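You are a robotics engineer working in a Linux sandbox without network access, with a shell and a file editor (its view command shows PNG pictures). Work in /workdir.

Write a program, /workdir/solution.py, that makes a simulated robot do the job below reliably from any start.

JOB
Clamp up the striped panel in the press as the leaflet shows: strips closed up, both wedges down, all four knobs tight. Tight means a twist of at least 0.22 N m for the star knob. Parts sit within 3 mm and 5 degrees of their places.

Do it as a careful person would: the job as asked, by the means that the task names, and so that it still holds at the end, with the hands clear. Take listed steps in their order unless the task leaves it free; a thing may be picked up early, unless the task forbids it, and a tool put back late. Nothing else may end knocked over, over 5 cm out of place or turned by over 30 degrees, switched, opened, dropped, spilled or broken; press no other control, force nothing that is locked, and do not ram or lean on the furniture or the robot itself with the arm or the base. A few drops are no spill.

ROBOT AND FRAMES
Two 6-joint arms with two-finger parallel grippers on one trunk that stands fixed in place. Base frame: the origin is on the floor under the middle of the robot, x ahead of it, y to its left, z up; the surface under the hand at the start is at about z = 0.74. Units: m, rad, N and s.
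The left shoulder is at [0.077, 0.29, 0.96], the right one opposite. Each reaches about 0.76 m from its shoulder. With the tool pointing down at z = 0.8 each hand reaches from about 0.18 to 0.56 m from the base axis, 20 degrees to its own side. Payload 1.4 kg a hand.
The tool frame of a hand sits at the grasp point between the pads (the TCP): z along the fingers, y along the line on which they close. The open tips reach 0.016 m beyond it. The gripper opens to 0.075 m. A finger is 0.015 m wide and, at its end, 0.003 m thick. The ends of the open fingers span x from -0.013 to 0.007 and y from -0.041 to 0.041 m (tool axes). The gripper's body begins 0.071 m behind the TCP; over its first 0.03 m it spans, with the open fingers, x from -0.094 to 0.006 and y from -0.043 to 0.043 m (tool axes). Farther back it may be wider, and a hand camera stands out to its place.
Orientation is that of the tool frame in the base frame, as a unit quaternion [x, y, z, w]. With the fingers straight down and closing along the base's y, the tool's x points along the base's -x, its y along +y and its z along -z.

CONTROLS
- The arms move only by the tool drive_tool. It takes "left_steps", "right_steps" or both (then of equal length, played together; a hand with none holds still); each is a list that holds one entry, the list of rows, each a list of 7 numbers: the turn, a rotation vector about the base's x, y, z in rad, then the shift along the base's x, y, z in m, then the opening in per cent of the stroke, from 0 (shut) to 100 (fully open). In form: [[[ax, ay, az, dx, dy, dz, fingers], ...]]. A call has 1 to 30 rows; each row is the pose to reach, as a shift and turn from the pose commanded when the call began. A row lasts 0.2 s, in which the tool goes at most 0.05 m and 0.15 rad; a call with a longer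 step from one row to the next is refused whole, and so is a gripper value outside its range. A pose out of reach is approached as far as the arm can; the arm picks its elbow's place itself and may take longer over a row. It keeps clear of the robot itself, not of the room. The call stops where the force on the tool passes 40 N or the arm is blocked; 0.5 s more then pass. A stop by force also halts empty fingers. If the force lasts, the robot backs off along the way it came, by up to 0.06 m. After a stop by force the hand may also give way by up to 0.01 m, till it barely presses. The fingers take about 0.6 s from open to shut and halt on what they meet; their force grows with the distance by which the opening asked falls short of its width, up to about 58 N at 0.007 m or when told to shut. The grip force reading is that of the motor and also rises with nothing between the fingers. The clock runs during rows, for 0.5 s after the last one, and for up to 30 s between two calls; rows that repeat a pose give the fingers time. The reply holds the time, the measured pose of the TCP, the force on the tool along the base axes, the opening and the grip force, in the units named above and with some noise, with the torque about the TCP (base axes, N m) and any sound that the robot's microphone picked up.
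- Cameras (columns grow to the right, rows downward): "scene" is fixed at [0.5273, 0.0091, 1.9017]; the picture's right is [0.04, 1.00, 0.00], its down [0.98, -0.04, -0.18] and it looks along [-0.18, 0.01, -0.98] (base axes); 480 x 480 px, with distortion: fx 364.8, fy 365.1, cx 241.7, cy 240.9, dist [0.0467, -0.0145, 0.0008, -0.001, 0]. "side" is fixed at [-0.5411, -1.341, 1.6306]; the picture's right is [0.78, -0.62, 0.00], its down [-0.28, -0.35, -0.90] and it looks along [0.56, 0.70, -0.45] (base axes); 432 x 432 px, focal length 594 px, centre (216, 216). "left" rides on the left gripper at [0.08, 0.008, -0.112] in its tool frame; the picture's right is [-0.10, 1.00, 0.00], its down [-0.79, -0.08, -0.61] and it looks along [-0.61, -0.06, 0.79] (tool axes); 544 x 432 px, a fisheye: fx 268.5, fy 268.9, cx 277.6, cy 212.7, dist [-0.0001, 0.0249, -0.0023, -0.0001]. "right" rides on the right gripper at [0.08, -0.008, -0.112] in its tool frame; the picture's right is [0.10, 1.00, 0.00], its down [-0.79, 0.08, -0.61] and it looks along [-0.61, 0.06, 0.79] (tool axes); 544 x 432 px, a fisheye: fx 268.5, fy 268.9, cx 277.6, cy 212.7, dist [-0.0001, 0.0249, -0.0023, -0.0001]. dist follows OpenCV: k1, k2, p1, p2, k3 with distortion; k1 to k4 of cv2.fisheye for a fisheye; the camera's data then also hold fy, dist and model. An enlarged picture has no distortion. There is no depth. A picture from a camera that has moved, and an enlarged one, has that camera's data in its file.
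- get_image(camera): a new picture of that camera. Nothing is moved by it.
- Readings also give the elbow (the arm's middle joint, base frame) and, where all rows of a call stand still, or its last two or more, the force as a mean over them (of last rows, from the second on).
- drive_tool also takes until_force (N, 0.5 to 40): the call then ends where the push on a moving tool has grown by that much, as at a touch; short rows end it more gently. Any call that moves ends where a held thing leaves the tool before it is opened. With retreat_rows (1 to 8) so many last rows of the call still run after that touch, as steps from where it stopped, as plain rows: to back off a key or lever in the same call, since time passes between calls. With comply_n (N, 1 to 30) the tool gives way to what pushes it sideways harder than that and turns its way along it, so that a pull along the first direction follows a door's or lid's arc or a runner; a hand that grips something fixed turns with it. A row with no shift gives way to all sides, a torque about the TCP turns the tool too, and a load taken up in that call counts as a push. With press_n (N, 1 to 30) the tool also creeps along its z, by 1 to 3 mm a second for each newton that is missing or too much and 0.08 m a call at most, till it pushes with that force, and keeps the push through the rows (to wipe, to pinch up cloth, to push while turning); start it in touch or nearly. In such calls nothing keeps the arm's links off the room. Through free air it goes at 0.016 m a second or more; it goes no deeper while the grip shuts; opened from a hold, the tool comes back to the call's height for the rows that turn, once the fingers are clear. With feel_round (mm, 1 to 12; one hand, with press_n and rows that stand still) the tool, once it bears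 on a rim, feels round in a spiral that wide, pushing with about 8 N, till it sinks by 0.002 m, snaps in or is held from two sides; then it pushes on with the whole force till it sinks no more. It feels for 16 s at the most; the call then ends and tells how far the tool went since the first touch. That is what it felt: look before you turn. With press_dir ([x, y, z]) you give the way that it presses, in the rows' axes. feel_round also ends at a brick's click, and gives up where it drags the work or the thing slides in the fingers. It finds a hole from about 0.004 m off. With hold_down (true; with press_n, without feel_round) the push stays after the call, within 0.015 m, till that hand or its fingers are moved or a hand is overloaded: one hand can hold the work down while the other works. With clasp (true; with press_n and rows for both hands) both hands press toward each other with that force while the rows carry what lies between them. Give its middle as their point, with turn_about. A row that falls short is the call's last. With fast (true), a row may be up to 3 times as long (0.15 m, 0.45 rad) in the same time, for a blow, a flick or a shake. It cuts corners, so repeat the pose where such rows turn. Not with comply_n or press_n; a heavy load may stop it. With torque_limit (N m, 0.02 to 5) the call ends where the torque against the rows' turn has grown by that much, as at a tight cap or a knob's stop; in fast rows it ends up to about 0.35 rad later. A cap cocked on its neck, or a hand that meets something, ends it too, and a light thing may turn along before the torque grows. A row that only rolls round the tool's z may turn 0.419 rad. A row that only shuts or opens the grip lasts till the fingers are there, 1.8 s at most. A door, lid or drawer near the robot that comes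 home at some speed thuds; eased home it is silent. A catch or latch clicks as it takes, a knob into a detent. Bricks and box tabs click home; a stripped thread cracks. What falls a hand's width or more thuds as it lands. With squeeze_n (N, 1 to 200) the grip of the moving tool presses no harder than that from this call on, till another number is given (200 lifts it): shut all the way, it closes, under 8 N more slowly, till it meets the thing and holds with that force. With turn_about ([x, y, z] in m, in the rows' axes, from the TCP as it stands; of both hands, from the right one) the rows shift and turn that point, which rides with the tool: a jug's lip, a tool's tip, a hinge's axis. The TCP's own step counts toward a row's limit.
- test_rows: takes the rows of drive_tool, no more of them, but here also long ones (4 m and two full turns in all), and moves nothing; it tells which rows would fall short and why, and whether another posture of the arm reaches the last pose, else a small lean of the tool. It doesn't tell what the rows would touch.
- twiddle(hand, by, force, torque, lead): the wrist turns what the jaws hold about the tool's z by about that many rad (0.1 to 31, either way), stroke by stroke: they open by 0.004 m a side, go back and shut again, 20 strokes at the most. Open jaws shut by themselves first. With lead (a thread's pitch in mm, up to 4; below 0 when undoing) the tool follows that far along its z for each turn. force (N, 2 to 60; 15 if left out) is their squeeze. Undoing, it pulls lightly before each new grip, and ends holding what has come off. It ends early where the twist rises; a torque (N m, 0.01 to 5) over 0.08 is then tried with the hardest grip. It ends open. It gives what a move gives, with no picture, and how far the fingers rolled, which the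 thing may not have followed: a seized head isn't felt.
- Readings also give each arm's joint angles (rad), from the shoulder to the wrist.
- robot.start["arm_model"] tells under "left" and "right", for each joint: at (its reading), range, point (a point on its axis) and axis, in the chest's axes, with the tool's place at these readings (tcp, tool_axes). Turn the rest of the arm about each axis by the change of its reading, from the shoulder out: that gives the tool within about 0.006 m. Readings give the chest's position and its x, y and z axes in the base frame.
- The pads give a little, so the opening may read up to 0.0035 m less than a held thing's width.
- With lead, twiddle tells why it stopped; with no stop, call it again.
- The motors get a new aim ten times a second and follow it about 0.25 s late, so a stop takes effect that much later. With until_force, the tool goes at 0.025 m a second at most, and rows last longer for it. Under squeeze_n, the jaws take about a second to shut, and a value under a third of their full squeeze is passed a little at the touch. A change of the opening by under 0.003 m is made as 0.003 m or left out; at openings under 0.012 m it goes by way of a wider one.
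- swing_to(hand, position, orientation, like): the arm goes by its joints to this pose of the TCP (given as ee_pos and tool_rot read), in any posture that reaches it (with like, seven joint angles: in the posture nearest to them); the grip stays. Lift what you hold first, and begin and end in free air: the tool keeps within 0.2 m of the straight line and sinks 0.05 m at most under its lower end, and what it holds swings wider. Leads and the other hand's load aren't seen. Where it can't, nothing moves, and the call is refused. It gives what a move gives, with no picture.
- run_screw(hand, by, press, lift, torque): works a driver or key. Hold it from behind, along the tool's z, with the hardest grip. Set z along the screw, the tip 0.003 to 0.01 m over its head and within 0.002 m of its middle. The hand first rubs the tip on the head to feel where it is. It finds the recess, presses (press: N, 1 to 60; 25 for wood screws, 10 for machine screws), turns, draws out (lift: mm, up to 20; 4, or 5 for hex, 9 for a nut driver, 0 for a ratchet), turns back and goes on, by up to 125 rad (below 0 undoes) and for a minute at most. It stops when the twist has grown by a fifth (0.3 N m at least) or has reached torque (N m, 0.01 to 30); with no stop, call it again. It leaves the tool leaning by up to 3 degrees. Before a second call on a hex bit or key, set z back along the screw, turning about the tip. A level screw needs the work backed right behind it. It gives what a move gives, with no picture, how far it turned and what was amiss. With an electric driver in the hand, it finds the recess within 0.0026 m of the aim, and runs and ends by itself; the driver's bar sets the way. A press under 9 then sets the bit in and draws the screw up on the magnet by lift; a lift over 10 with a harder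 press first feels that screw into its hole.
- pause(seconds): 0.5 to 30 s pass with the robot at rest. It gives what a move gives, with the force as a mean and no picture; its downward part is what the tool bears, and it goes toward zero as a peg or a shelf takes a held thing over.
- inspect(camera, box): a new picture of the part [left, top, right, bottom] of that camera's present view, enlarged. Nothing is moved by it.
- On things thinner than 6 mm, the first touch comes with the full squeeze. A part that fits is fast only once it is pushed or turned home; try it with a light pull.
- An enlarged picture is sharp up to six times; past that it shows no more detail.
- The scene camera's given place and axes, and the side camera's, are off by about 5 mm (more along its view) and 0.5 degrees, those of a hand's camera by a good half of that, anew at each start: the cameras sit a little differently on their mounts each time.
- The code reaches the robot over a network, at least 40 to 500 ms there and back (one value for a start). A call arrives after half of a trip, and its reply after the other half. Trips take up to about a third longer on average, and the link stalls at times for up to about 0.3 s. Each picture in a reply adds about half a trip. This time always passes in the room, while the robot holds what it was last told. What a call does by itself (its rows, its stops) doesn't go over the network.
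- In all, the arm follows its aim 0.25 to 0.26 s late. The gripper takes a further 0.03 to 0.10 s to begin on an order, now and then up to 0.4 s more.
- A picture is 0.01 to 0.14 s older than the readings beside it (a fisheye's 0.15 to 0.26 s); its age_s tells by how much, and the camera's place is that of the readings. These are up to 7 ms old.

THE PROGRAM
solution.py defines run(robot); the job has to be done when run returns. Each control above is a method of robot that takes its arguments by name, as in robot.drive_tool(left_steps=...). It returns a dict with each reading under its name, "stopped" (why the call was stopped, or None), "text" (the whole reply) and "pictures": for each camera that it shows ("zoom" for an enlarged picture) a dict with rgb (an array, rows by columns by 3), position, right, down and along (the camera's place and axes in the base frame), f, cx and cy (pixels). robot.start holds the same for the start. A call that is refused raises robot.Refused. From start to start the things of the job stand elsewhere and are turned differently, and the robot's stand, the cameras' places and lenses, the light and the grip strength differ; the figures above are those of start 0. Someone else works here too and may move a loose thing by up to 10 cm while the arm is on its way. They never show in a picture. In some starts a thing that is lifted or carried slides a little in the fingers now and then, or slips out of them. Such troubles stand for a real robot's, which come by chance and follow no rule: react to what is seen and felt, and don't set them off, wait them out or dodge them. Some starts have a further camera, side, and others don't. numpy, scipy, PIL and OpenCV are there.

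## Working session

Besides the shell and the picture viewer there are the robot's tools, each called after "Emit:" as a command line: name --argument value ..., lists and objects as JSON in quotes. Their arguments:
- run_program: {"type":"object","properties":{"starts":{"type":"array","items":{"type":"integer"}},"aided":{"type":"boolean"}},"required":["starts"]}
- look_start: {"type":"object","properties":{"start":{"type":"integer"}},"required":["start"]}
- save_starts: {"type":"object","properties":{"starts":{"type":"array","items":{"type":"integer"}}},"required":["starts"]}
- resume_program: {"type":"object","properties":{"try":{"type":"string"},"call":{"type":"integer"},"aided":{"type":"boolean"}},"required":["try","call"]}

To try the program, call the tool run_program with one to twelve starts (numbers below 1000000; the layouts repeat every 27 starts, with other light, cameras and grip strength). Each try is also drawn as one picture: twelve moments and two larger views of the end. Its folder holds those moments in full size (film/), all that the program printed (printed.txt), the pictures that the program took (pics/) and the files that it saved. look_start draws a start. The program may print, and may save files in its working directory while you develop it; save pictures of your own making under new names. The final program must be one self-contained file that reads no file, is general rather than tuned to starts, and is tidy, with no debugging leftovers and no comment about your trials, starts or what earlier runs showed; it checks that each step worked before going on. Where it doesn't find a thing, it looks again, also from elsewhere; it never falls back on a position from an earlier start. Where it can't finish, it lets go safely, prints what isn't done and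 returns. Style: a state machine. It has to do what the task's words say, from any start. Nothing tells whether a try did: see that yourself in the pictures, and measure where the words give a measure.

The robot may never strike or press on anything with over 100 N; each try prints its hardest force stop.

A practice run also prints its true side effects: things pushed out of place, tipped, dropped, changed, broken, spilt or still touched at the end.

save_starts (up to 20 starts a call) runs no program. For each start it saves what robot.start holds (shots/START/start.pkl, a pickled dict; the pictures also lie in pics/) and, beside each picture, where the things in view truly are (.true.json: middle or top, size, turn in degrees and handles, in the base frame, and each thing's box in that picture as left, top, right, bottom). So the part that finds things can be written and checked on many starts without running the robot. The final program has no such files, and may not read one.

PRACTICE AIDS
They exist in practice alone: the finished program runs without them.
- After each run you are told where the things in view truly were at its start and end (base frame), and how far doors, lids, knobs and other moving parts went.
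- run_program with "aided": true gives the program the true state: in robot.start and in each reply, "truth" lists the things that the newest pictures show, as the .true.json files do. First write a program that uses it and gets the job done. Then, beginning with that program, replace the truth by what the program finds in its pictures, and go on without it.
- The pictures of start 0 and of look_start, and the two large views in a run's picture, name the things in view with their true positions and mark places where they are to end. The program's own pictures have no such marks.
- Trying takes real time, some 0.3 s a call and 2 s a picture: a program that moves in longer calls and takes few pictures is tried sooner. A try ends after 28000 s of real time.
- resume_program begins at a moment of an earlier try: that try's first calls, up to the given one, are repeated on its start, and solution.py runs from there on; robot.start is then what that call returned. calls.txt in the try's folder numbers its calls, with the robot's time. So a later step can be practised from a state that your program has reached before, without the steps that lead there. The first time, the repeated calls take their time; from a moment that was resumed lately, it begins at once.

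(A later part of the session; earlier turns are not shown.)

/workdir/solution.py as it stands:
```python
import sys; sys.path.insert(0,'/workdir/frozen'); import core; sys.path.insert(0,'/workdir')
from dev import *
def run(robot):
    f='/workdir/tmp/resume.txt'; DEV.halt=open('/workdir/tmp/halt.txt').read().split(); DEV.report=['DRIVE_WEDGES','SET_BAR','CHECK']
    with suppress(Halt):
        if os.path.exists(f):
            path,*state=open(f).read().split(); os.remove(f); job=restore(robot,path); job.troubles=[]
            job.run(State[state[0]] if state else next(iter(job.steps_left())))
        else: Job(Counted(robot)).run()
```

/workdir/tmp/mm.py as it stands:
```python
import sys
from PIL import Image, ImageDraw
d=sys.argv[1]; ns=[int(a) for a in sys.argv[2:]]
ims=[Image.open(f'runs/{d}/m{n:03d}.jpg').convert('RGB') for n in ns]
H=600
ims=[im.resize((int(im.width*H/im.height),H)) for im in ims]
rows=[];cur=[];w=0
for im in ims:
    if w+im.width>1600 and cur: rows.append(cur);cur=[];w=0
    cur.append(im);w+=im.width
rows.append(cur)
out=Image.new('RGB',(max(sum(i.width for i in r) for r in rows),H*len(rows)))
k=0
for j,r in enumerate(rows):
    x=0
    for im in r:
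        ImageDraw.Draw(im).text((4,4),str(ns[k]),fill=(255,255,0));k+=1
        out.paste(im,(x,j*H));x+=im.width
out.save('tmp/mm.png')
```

```bash
cd /workdir; grep -vE "guess|^move|still|^CALL|^look|twist" runs/071_start450/notes.txt | head -42 | cut -c1-200; grep slide runs/071_start450/notes.txt
```

```text
STATE CLOSE_STRIP 98 170.1
  retry narrow walnut 0.2913 0.1375
  pic 20
SITS narrow walnut [-1.6, -0.2, 0.4, 9.5, 56.2, 15.3]
TROUBLE a strip does not close up
STATE RECOVER 101 175.8
STATE SURVEY 105 179.5
SURVEY [('press', 0), ('leaflet', 0), ('narrow ash', 2.0), ('wide ash', 2.0), ('bar', 1.9), ('narrow ash', 1.9), ('narrow walnut', 1.9), ('wide walnut', 1.8), ('bar', 1.5), ('knob', 1.7), ('knob', 1.6
MISSING [] 
STATE LAY_STRIP 118 188.5
FETCH narrow walnut left lean 0.15  cost 0 0 [0.43 0.08 0.77] 0.0 direct
  retry narrow walnut 0.7647 0.0088
  slide [-4.93  0.05  0.86] True 0.7986 0.4851 was 0.7647 0.0088
  pic 21
pick narrow walnut seen off [ -4.46   0.62  -2.13 -12.96  -3.3   -5.98] 0.39
TROUBLE a narrow walnut has been moved
STATE RECOVER 122 211.3
STATE SURVEY 125 214.7
SURVEY [('press', 0), ('leaflet', 0), ('narrow ash', 2.0), ('wide ash', 2.0), ('bar', 1.9), ('narrow ash', 1.9), ('narrow walnut', 1.9), ('wide walnut', 1.8), ('bar', 1.5), ('knob', 1.7), ('knob', 1.6
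MISSING [] 
STATE LAY_STRIP 139 227.4
FETCH narrow walnut left lean 0.3  cost 0 0 [0.42 0.08 0.77] 0.0 direct
  pic 22
pick narrow walnut seen off [ 0.16  1.37  0.71  0.75 -2.19 -2.02] 0.58
gripped narrow walnut 0.0273 0.028 off [-0.63  0.26  0.04]
  retry narrow walnut 0.746 0.0534
  pic 23
  grasp change [ 4.93 -0.04 -5.89 -5.84 15.53  4.95]
  retry narrow walnut 0.7539 0.0327
  slide [-11.91   0.05   0.27] True 0.771 0.678 was 0.7539 0.0327
  pic 24
  grasp change [11.01  0.14 -4.23 -1.63 -9.64 -1.02]
  pic 25
  grasp change [-0.06  0.01 -0.02 -0.59 -0.92  0.07]
  pic 26
SITS narrow walnut [0.9, -1.0, -0.0, 0.0, -0.0, -1.8]
STATE CLOSE_STRIP 162 274.8
  pic 27
SITS narrow walnut [-0.0, -0.2, -0.5, 10.3, 1.3, 0.9]
  pic 28
strip 1 short 12.0961 slack [10.29 10.3 ] [10.59]
  pic 29
  slide [-4.93  0.05  0.86] True 0.7986 0.4851 was 0.7647 0.0088
  slide [-11.91   0.05   0.27] True 0.771 0.678 was 0.7539 0.0327
```

```bash
cd /workdir; grep -E "^look" runs/071_start450/notes.txt | head -6 | cut -c1-400; python tmp/mm.py 071_start450 20 21 22 24
```

```text
look left agree 0.8373 cam [-0.15 -0.4   0.18 -1.35 -1.55  0.4 ] [('press', 958, 0.84, 0.0), ('narrow ash', 138, 0.98, 0.75), ('wide ash', 95, 0.93, 0.57), ('narrow walnut', 302, 0.68, 0.26), ('narrow ash', 134, 0.96, 0.75), ('wide walnut', 244, 0.85, 0.78)]
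look left agree 0.8711 cam [ 0.32 -0.05 -0.05 -0.74  0.71  0.13] [('press', 739, 0.89, 0.0), ('wide ash', 179, 0.98, 0.92), ('narrow walnut', 311, 0.76, 0.01), ('narrow ash', 27, 1.0, 1.0), ('bar', 116, 0.79, 0.72), ('wedge', 66, 0.98, 0.95)]
look left agree 0.8426 cam [ 0.42  0.1  -0.18  0.58  0.06 -0.78] [('press', 665, 0.85, 0.0), ('wide ash', 175, 0.96, 0.87), ('narrow walnut', 229, 0.73, 0.42), ('narrow ash', 30, 1.0, 1.0), ('bar', 120, 0.72, 0.68), ('wedge', 61, 0.95, 0.87)]
look left agree 0.8429 cam [-0.33  0.25  0.01  0.61  1.2   0.6 ] [('press', 612, 0.84, 0.0), ('wide ash', 189, 0.95, 0.84), ('bar', 130, 0.75, 0.77), ('wedge', 58, 0.97, 0.91), ('narrow walnut', 210, 0.76, 0.27)]
look left agree 0.8676 cam [ 0.56 -0.11  0.64 -0.56 -1.25  0.71] [('press', 615, 0.88, 0.0), ('wide ash', 172, 0.97, 0.84), ('bar', 139, 0.82, 0.82), ('wedge', 34, 0.88, 0.87), ('narrow walnut', 199, 0.78, 0.69)]
look left agree 0.8491 cam [-0.25  0.19 -0.61  1.66  1.21 -0.05] [('press', 603, 0.84, 0.0), ('wide ash', 167, 0.95, 0.57), ('wide walnut', 23, 0.83, 0.8), ('bar', 148, 0.85, 0.84), ('wedge', 27, 0.96, 0.93), ('narrow walnut', 199, 0.77, 0.68)]
```

View /workdir/tmp/mm.png

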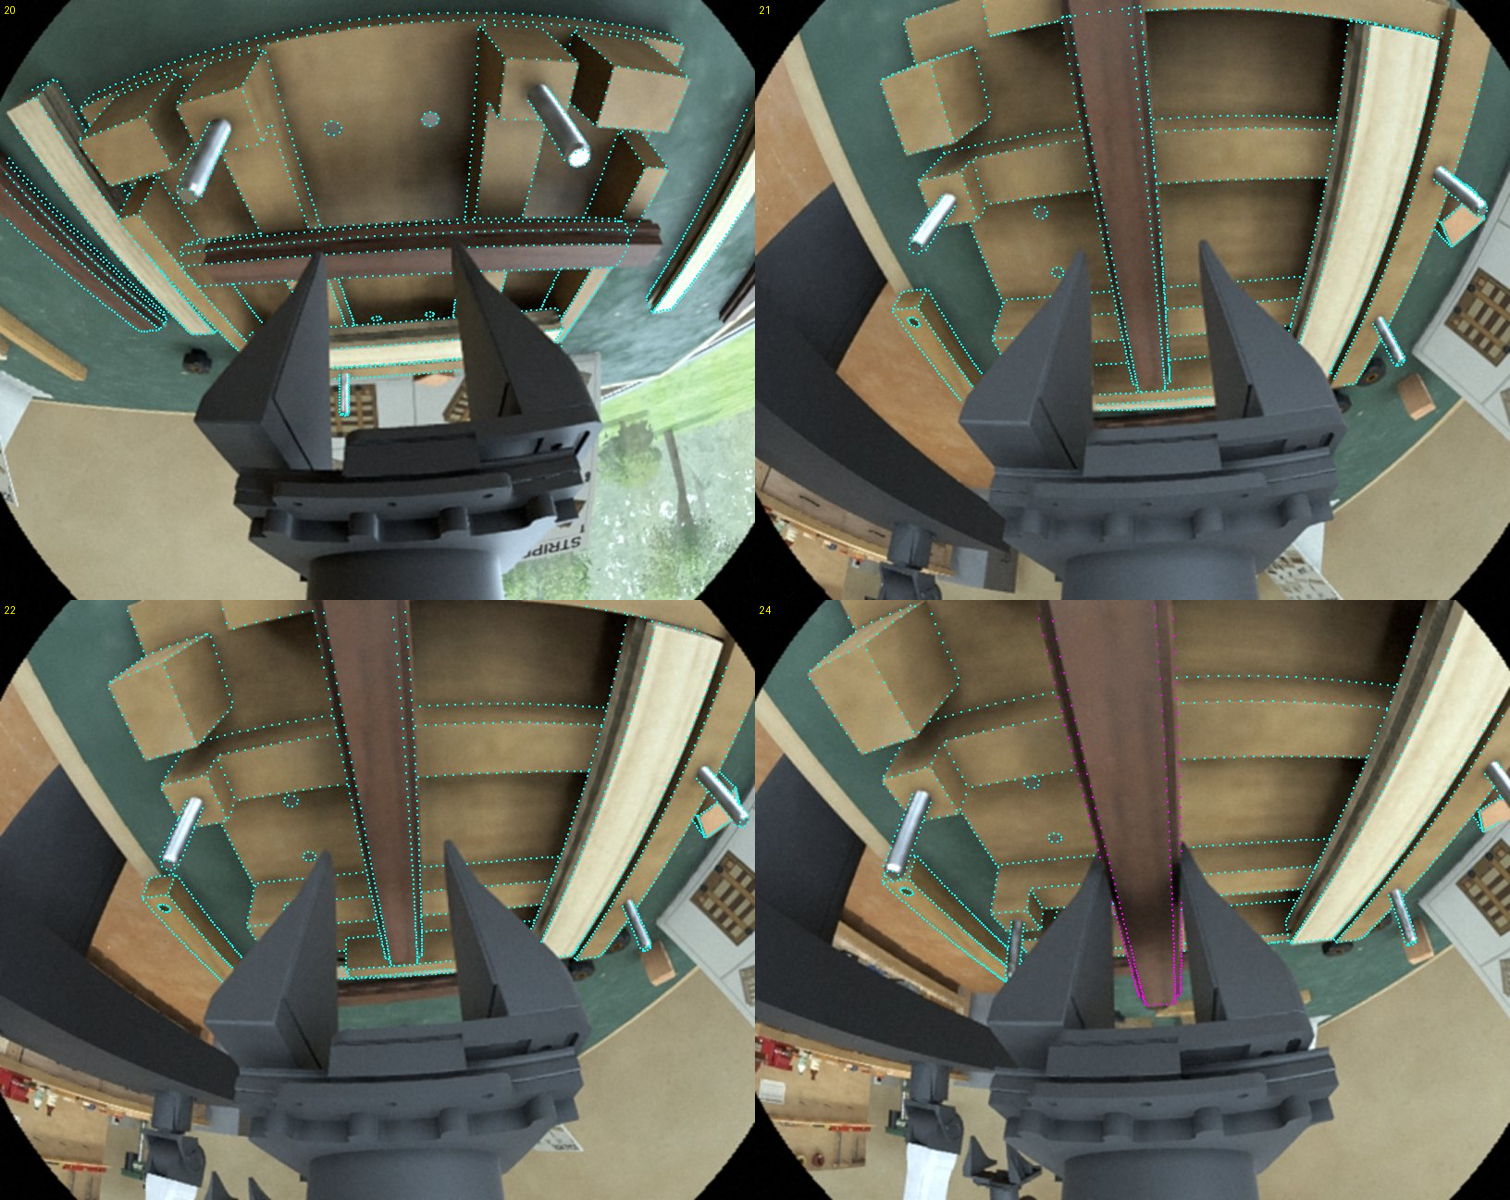

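```bash
cd /workdir; wc -l src/*.py; cat tmp/halt.txt; cat final.sh; cat freeze.sh
```

```text
   338 src/a_base.py
    68 src/b_kin.py
   206 src/c_fit.py
   258 src/d_hand.py
     8 src/e_dev.py
   301 src/e_survey.py
   639 src/f_cell.py
   380 src/h_job.py
   166 src/k_run.py
  2364 total
SET_WEDGE
#!/bin/bash
cd /workdir; python mkfinal.py && cp final.py solution.py
#!/bin/bash
cd /workdir; ./build.sh; cp core.py frozen/core.py; cp tmp/main_dev.py solution.py
```

```bash
cd /workdir; cat src/h_job.py
```

```text
# ---------------------------------------------------------------- the steps of the job

# From the fence toward the robot: each strip's kind, the width of its top and its turn (a wide ash has its groove at -y).
PANEL = [("wide ash", 0.036, -1), ("narrow walnut", 0.020, -1), ("narrow ash", 0.026, -1), ("wide walnut", 0.028, -1),
         ("narrow ash", 0.026, -1), ("narrow walnut", 0.020, -1), ("wide ash", 0.036, 1)]
STRIP_X = FENCE_X - np.cumsum([width for _, width, _ in PANEL]) + [width / 2 for _, width, _ in PANEL]
PANEL_END_X = FENCE_X - sum(width for _, width, _ in PANEL)
# How far short of its place each strip is left until the wedges go in, and by how much more it may be.
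SHORT = [(0.008, 0.004)] * 4 + [(0.007, 0.002), (0.0045, 0.0012), (0.0028, 0.0005)]
WEDGE_X, WEDGE_DOWN, WEDGE_SLOPE, WEDGE_OPEN = -0.0986, 0.0243, 0.007 / 0.045, 0.044
BLOCK_X, BLOCK_TOP = -0.1085, 0.047
THREAD_START, LEAD = 0.0772, 0.00125 / (2 * np.pi)
KNOB_GRIP, KNOB_OPEN, TURN_STEP = np.array([0, 0, 0.0155]), 0.052, 0.125
FREE_RUN, TIGHT = 34.0, 0.37


class Press(Cell):
    """The things that can be done at the press, each checked through a hand's camera."""

    def __init__(self, robot):
        super().__init__(robot)
        self.placed = []

    def spare(self, kind):
        """The parts of that kind that may be used next: one that was left lying in the press goes before all others."""
        things = [thing for thing in self.things if thing.kind == kind and thing not in self.placed]
        return [thing for thing in things if thing.off_bench] or things

    def in_press(self, kind):
        return [thing for thing in self.placed if thing.kind.endswith(kind)]

    @staticmethod
    def sits(thing, goal, shift, turn):
        """Whether the thing's top lies that near to where it belongs, along and about the goal's axes."""
        top = Pose(thing.shape.high[2] * Z)
        off = top.twist_to(goal.inv @ thing.pose @ top)
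        note("SITS", thing.kind, np.round(off * 1e3, 1).tolist())  #D
        return np.all(np.abs(off) <= np.r_[shift, turn])

    def accept(self, thing, goal, shift, turn):
        if not self.sits(thing, goal, shift, turn):
            raise Trouble(f"the {thing.kind} does not sit right")
        self.placed.append(thing)

    def calibrate(self, hand):
        """Find the fingers in the camera's picture, then look at the press from three sides."""
        hand.find_fingers()
        for heading, lean, x, y in ((-0.5, 0.3, -0.03, 0.06), (0.3, 0.6, 0.0, 0.0), (-1.4, 0.45, -0.07, 0.05)):
            pose = pad_pose(self.press.pose((x, y * hand.side, 0.16)), heading * hand.side, lean)
            if hand.solve(pose) is not None:
                self.travel(hand, pose)
                self.look(hand)

    def misplaced(self):
        """Look over the finished work from both sides, and name the parts that are off their places."""
        press, off = self.press.pose, set()
        for hand in self.handiest():
            stands = (pad_pose(press((x, 0.07 * hand.side, 0.13)), -0.5 * hand.side, lean) for x in (-0.06, -0.09) for lean in (0.45, 0.3, 0.6))
            tool = next((tool for tool in stands if self.reaches(hand, tool)), None)
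            if tool is None:
                continue
            self.travel(hand, tool)
            wedge = self.in_press("wedge")[hand.side > 0]
            with suppress(Trouble):
                self.sight_wedge(hand, wedge, 0.002)
            if not self.sits(wedge, self.wedge_place(hand.side), [0.003, 0.003, 0.004], [0.09] * 3):
                off.add(wedge.kind)
            off |= {thing.kind for thing, item in self.look(hand)[1].items() if thing in self.placed and item.seen > 50 and item.agree < 0.3}
        return sorted(off)

    # ---- strips

    def lay_strip(self, k):
        """Lay the strip on the runners, short of its place: its near end goes in first, against the side rail."""
        kind, _, way = PANEL[k]
        x = min(STRIP_X[k] - (0.017 if k == len(PANEL) - 1 else 0.025), -0.04)
        hand, goal = self.fetch(self.spare(kind), self.press.pose @ Pose.flat(x, 0, RUNNER_TOP, way * np.pi / 2))
        strip = hand.held
        near = unit(((goal @ hand.grasp.inv).R[:, 0]) * [1, 1, 0])
        dipped = goal.nudged(np.r_[0.002 * Z, 0.07 * np.cross(Z, near)], goal.p + 0.068 * near)
        above = dipped.shifted(0.022 * Z - 0.004 * near)
        for push in (0.003, 0.005, 0.007):
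            self.hover(hand, above)
            poses = [dipped.shifted(-0.004 * near), dipped.shifted(push * near), dipped.shifted(push * near), goal.shifted(push * near)]
            hand.move(*[pose @ hand.grasp.inv for pose in poses], step=0.004, learn=0)
            if (hand.tool @ hand.grasp).p[2] < goal.p[2] + 0.008:
                break
            note("RELAY")  #D
            hand.move(above @ hand.grasp.inv, learn=0)
        else:
            raise Trouble("a strip does not go down between the rails")
        self.release(hand, 0.006)
        strip.pose = goal
        self.rise(hand, 0.04)
        self.measure(hand, strip, lying(0.002, 0.01))
        self.accept(strip, goal, [0.008, 0.01, 0.003], [0.12, 0.03, 0.08])

    def get_behind(self, k):
        """Bring both fingertips over the runners behind the strip; gives the hand, its pose there and with the strip home."""
        strip, press = self.placed[k], self.press.pose
        point = np.array([STRIP_X[k] - PANEL[k][1] / 2 - 0.012, 0, RUNNER_TOP + 0.0135])
        stands = ((hand, press @ pad_pose(point, 0, lean)) for lean in (0.35, 0.5, 0.62) for hand in self.handiest())
        hand, home = next(((hand, home) for hand, home in stands if self.reaches(hand, home.shifted(0.01 * X))), (None, None))
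        if hand is None:
            raise Trouble("no hand reaches the fence")
        back = STRIP_X[k] - strip.shape.high[1] - press.inv(strip.pose(strip.shape.corners))[:, 0].min()
        start = home.shifted(-(max(back, 0) + 0.008) * press.R[:, 0])
        hand.opening = 0.05
        self.travel(hand, start.shifted(0.03 * Z))
        return hand, start, home

    def strip_place(self, k, short=0.0):
        press = self.press.pose
        return press @ Pose.flat(STRIP_X[k] - short, 0, RUNNER_TOP, np.sign(wrap(self.placed[k].pose.yaw - press.yaw)) * np.pi / 2)

    def sight_strips(self, hand, k, short):
        """Measure the strip, which should lie about that far short of its place and have pushed on those ahead."""
        for j, strip in enumerate(self.placed[:k + 1]):
            strip.pose = self.strip_place(j, short if j == k else min(short, self.slack(j).mean()))
        self.measure(hand, strip, lying(0.003, 0.01))
        note("strip", k, "short", short * 1e3, "slack", self.slack(k) * 1e3, np.array([self.slack(j).mean() for j in range(k)]) * 1e3)  #D
        return self.slack(k)

    def close_strip(self, k):
        """Push the strip onto those ahead in short strokes; the panel's last way to the fence is left to the wedges."""
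        hand, start, home = self.get_behind(k)
        self.measure(hand, self.placed[k], loose(0.0015, [0.02, 0.015, 0.01]))
        if not self.sits(self.placed[k], self.strip_place(k, self.slack(k).mean()), [0.004, 0.003, 0.0035], [0.15, 0.025, 0.08]):
            return False
        hand.move(start)
        ahead, (short, leeway) = self.press.pose.R[:, 0], SHORT[k]
        aim, drag = home.shifted(-(short + 0.0035) * ahead), 0.4 * sum(strip.weight for strip in self.placed[:k])
        for _ in range(12):
            hand.move(aim, step=0.006, force=np.r_[drag * ahead, 0, 0, 0], learn=0)
            felt = max((home.p - hand.tool.p) @ ahead, 0)
            hand.move(aim.shifted(-0.012 * ahead), step=0.012, learn=0)
            right, left = self.sight_strips(hand, k, felt)
            if max(right, left) < short + leeway:
                break
            skew_by = np.clip((right - left) / (2 * SLOT_Y), -0.015, 0.015)
            aim = aim.nudged(0.8 * np.r_[max((right + left) / 2 - short, 0) * ahead, skew_by * Z], aim(PAD))
        self.rise(hand, 0.04)
        return self.sight_strips(hand, k, (right + left) / 2).max() < short + leeway + 0.001

    def slack(self, k):
        """How far the strip lies short of its place, at the right and at the left wedge."""
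        ends = self.press.pose.inv(self.placed[k].pose(np.outer([-1, 1], SLOT_Y * X)))
        return STRIP_X[k] - ends[np.argsort(ends[:, 1]), 0]

    # ---- wedges

    def wedge_place(self, side, above=0.0):
        """A wedge's pose against its block, that far above its place."""
        return self.press.pose @ Pose((WEDGE_X - WEDGE_SLOPE * above, side * SLOT_Y, WEDGE_DOWN + above))

    def wedge_height(self, wedge):
        return wedge.pose(wedge.shape.high * Z)[2] - wedge.shape.high[2] - BENCH - WEDGE_DOWN

    def sight_wedge(self, hand, wedge, doubt):
        """Measure how far the wedge stands above its place."""
        spread = loose([0.0002, 0.001, doubt], [0.015, 0.003, 0.004])
        spread[:3, 2] -= WEDGE_SLOPE * doubt * self.press.pose.R[:, 0]
        self.measure(hand, wedge, spread, hand.box_round(wedge.middle, 180))
        return self.wedge_height(wedge)

    def set_wedge(self, side):
        """Hang the wedge's thin end into the middle of its slot and let it slide down."""
        hand, _ = self.fetch(self.spare("wedge"), self.wedge_place(side, 0.016))
        wedge = hand.held
        slack = np.clip(self.slack(len(PANEL) - 1)[int(side > 0)], 0, 0.004)
        entry = self.press.pose @ Pose(((BLOCK_X + PANEL_END_X - slack) / 2 - 0.0035, side * SLOT_Y, PANEL_TOP + 0.004))
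        self.hover(hand, entry.shifted(0.012 * Z), CLOSE)
        drift = np.zeros(3)
        for attempt in range(10):
            aim = entry.shifted(-drift)
            if attempt:
                hand.move(aim.shifted(0.012 * Z) @ hand.grasp.inv, step=0.006, learn=0)
            hand.move(aim @ hand.grasp.inv, step=0.004, learn=0)
            self.look(hand, zoom=CLOSE)
            miss = ((hand.tool @ hand.grasp).p - entry.p) * [1, 1, 0]
            drift += 0.6 * miss
            note("  wedge miss", miss * 1e3, (hand.tool @ hand.grasp).twist_to(entry)[2:] * 1e3)  #D
            if np.abs(miss).max() < 0.0008 + 0.0002 * attempt:
                hand.move(aim.shifted(-0.014 * Z) @ hand.grasp.inv, step=0.004, learn=0)
                self.look(hand, zoom=CLOSE)
                note("  wedge in", self.press.pose.inv((hand.tool @ hand.grasp).p) * 1e3)  #D
                if (hand.tool @ hand.grasp).p[2] < BENCH + BLOCK_TOP - 0.003:
                    break
        else:
            raise Trouble("a wedge does not enter its slot")
        self.release(hand, 0.008)
        wedge.pose, wedge.settled = self.wedge_place(side, 0.006), True
        for attempt in range(4):
            self.rise(hand, 0.025)
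            place = self.wedge_place(side, self.sight_wedge(hand, wedge, 0.004))
            if self.sits(wedge, place, [0.003, 0.0015, 0.003], [0.055, 0.1, 0.06]) or attempt == 3:
                break
            hand = self.straighten(wedge, place)
            wedge.pose = place
        self.accept(wedge, place, [0.003, 0.003, 0.003], [0.08, 0.1, 0.08])

    def straighten(self, wedge, place):
        """Shut the fingers on a loose wedge's flanks, which brings it into line with them, and let go; gives the hand."""
        stands = ((hand, place @ pad_pose(0.042 * Z, 0, lean)) for hand in self.handiest() for lean in LEANS[:6])
        hand, tool = next(((hand, tool) for hand, tool in stands
                           if self.reaches(hand, tool) and self.clearance(tool, WEDGE_OPEN, ignore=[wedge]) > 0.001), (None, None))
        if hand is None:
            raise Trouble("no hand can straighten a wedge")
        hand.opening = WEDGE_OPEN
        self.travel(hand, tool.shifted(0.022 * Z))
        self.look(hand)
        hand.move(tool.shifted(0.008 * Z))
        hand.arrive(tool, tool.shifted(0.008 * Z))
        hand.set_opening(0)
        hand.set_opening(WEDGE_OPEN)
        return hand

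    def tap_wedge(self, wedge, height):
        """Tap the wedge down with the fingertips, a little deeper each time, until it stands no higher than that."""
        top = wedge.pose((0.001, 0, 0.045))
        poses = [Pose(top, tool_axes(heading, lean)) @ Pose((0, 0, -0.0155)) for lean in (0.45, 0.3, 0.15, 0) for heading in (0, -0.4, 0.4)]
        hand, tool = next(((hand, tool) for tool in poses for hand in self.handiest()
                           if self.reaches(hand, tool) and hand.can_push(tool, np.r_[-15 * Z, 0, 0, 0])), (None, None))
        if hand is None:
            raise Trouble("no hand can tap a wedge")
        hand.opening = 0.016
        self.travel(hand, tool.shifted(0.016 * Z))
        first = now = self.sight_wedge(hand, wedge, 0.003)
        depth = -0.001
        while now > height:
            if depth > first - now + 0.04:
                raise Trouble("a wedge does not go down")
            hand.move(tool.shifted(-depth * Z), tool.shifted(-depth * Z), tool.shifted((0.016 + now - first) * Z), step=0.008, learn=0)
            before, now = now, self.sight_wedge(hand, wedge, 0.0015)
            note("  tap", depth * 1e3, "->", now * 1e3, self.press.pose.inv(wedge.pose.p)[:2] * 1e3)  #D
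            depth += np.clip(0.3 * now, 0.0007, 0.002) * (1 if before - now < 0.002 else 0.5)
        self.rise(hand, 0.02)

    def settle_panel(self):
        """With the wedges down, the strips lie at their places for good."""
        for k, strip in enumerate(self.placed[:len(PANEL)]):
            strip.pose, strip.settled = self.strip_place(k, 0.0007), True

    # ---- bars and knobs

    def slip_over_studs(self, hand, on_top, holes):
        """Lower the held thing's holes over the studs; if it stays on top, lift it and try a little to one side."""
        def sunk():
            return (on_top(holes) - (hand.tool @ hand.grasp)(holes))[:, 2].min()

        self.hover(hand, on_top.shifted(0.012 * Z), CLOSE)
        drift = np.zeros(3)
        for attempt in range(16):
            wanted = on_top.shifted(min(attempt // 2, 5) * 0.0002 * RANDOM.normal(size=3) * [1, 1, 0])
            aim = wanted.shifted(-drift)
            hand.move(*[aim.shifted(h * Z) @ hand.grasp.inv for h in (0.004, -0.009)], step=0.003, learn=0)
            drift += 0.35 * ((hand.tool @ hand.grasp).p - wanted.p) * [1, 1, 0]
            note("  sunk", sunk() * 1e3, hand.force)  #D
            if sunk() > 0.0035:
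                self.look(hand, zoom=CLOSE)
                note("  seen", sunk() * 1e3)  #D
                if sunk() > 0.004:
                    return
            hand.move(aim.shifted(0.012 * Z) @ hand.grasp.inv, step=0.004, learn=0)
            self.look(hand, zoom=CLOSE)
        raise Trouble(f"the {hand.held.kind} does not go over the stud")

    def set_bar(self, side):
        hand, goal = self.fetch(self.spare("bar"), self.press.pose @ Pose.flat(0, side * STUD_Y, PANEL_TOP))
        bar = hand.held
        self.slip_over_studs(hand, goal.shifted((STUD_TOP - PANEL_TOP) * Z), np.outer([-1, 1], STUD_X * X))
        hand.move(goal.shifted(0.003 * Z) @ hand.grasp.inv, step=0.004, learn=0)
        self.release(hand, 0.008)
        bar.pose = goal
        self.rise(hand, 0.04)
        self.measure(hand, bar, loose([0.001, 0.001, 0.003], [0.02, 0.02, 0.005]))
        self.accept(bar, goal, [0.004, 0.003, 0.005], [0.1, 0.04, 0.03])
        bar.pose, bar.settled = goal, True

    def start_knob(self, stud):
        hand, goal = self.fetch(self.spare("knob"), self.press.pose @ Pose(stud + THREAD_START * Z))
        knob = hand.held
        self.slip_over_studs(hand, goal.shifted((STUD_TOP - THREAD_START) * Z), np.zeros((1, 3)))
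        hand.follow([hand.q], learn=0)
        self.release(hand, 0.012)
        knob.pose = Pose.flat(*goal.p, knob.pose.yaw)
        self.rise(hand, 0.03)
        self.measure(hand, knob, loose([0.0007, 0.0007, 0.002], [0.02, 0.02, 0.3]), CLOSE)
        self.accept(knob, Pose.flat(*goal.p, knob.pose.yaw), [0.003, 0.003, 0.0035], [0.12, 0.12, 1])
        knob.pose, knob.stud, knob.settled = Pose.flat(*goal.p, knob.pose.yaw), goal.p, True

    def widest_stroke(self, knob):
        """The hand, its lean and its longest clockwise run of headings round the knob."""
        point = np.r_[knob.stud[:2], BENCH + BAR_TOP] + KNOB_GRIP

        def elbow(hand, tool):
            """The elbow's bend at that pose, or 0 where the hand does not fit."""
            q = hand.solve(tool, 0.03)
            fits = (q is not None and hand.solve(tool.shifted(0.02 * Z), 0.02) is not None and hand.trunk_gap(q) > 0.008
                    and self.clearance(tool, KNOB_OPEN, ignore=[knob], beyond=0.006) > 0.004)
            return q[2] if fits else 0

        options = []
        for hand in self.hands:
            headings = bearing(hand.side, point) + np.arange(15, -16, -1) * TURN_STEP
            for lean in LEANS:
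                bends = np.array([elbow(hand, pad_pose(point, heading, lean)) for heading in headings])
                for least, worth in ((0.75, 1), (0.6, 0.65), (0.45, 0.3)):
                    ends = np.flatnonzero(np.diff(np.r_[0, bends > least, 0])).reshape(-1, 2)
                    worth *= (1 - 0.4 * abs(lean)) * (1 - 0.1 * hand.parked)
                    options += [((b - a - 1) * worth, hand, lean, headings[a:b]) for a, b in ends if b - a > 2]
        if not options:
            raise Trouble("no hand can turn a knob")
        note("STROKES", [(round(o[0], 1), o[1].name, o[2], len(o[3])) for o in sorted(options, key=lambda o: -o[0])[:2]])  #D
        return max(options, key=lambda option: option[0])[1:]

    def sight_knob(self, hand, knob, tool):
        """Look at the knob from over the tool's pose; gives how much higher it stands than its turns have brought it."""
        counted = knob.pose = Pose.flat(*knob.stud[:2], max(knob.stud[2] - knob.turned * LEAD, BENCH + BAR_TOP), knob.pose.yaw)
        for height in (0.02, 0.035):
            self.travel(hand, self.raised(hand, tool, height) or tool.shifted(0.02 * Z))
            if self.look(hand, {knob: np.diag([0, 0, 0.0015, 0, 0, 0.3])[:, [2, 5]]}, CLOSE)[1][knob].found:
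                break
        behind = knob.pose.p[2] - counted.p[2]
        note("knob turned", knob.turned, "seen higher by", behind * 1e3, height)  #D
        knob.pose = Pose.flat(*counted.p, knob.pose.yaw)
        return behind

    def twist_knob(self, hand, knob, tools):
        """Turn the gripped knob through the tool's poses and give the twist, in N m, that is felt at the end."""
        path, before = [hand.solve(tool, -0.04) for tool in tools], hand.tool
        try:
            hand.follow(path + path[-1:] * 3, force=np.r_[-2 * Z, 0, 0, 0], ramp=min(len(path), 2), learn=0)
        finally:
            turned = -np.unwrap([0] + [before.twist_to(tool)[5] for tool in tools[:-1] + [hand.tool]])[-1]
            knob.turned, knob.pose = knob.turned + turned, knob.pose.nudged(np.r_[0, 0, 0, 0, 0, -turned])
            knob.pose.p[2] = max(knob.stud[2] - knob.turned * LEAD, BENCH + BAR_TOP)
        return (hand.moment + np.cross(hand.tool.p - knob.pose.p, hand.force))[2]

    def screw(self, knob, until=np.inf):
        """Turn the knob in strokes until it has made that many rad or is tight; small steps near its seat."""
        hand, lean, headings = self.widest_stroke(knob)

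        def tools(headings):
            return [pad_pose(knob.pose(KNOB_GRIP), heading, lean) for heading in headings]

        def swing(first, last):
            run = headings[min(first, last):max(first, last) + 1][::1 if last > first else -1]
            path = [hand.solve(tool, -0.04) for tool in tools(run)]
            hand.follow(path + path[-1:] * 3, learn=0)

        at, tight, hand.opening = len(headings) // 2, 0, KNOB_OPEN
        middle, = tools([headings[at]])
        self.sight_knob(hand, knob, middle)
        hand.move(middle.shifted(0.008 * Z), step=0.005)
        hand.arrive(middle, middle.shifted(0.008 * Z))
        while knob.turned < min(until, 2 * FREE_RUN) and tight < 2:
            swing(at, 0)
            hand.set_opening(0)
            if abs(hand.width - KNOB_WIDTH + 0.0015) > 0.005:
                raise Trouble("the fingers missed a knob")
            at = 0
            while at + 1 < len(headings) and knob.turned < until and tight < 2:
                free = (FREE_RUN - knob.turned) / TURN_STEP if knob.twist < 0.15 else 0
                steps = int(max(free + 1, 3 if knob.twist < 0.15 else 2 if knob.twist < TIGHT else 1))
                felt = self.twist_knob(hand, knob, tools(headings[at + 1:at + 1 + steps]))
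                if free > 0:
                    knob.drag.append(felt)
                at, knob.twist = min(at + steps, len(headings) - 1), felt - np.clip(np.median(knob.drag), 0, 0.15)
                tight = tight + 1 + (knob.twist >= 1.5 * TIGHT) if knob.twist >= TIGHT else 0
                note("  twist", round(knob.turned, 2), round(felt, 2), round(knob.twist, 2), hand.force)  #D
            hand.set_opening(KNOB_OPEN)
        swing(at, len(headings) // 2)
        behind = self.sight_knob(hand, knob, tools([headings[len(headings) // 2]])[0])
        if behind > 0.003:
            knob.turned = max(knob.turned - behind / LEAD, 0)
            raise Trouble("a knob does not come down")
        return tight >= 2
```

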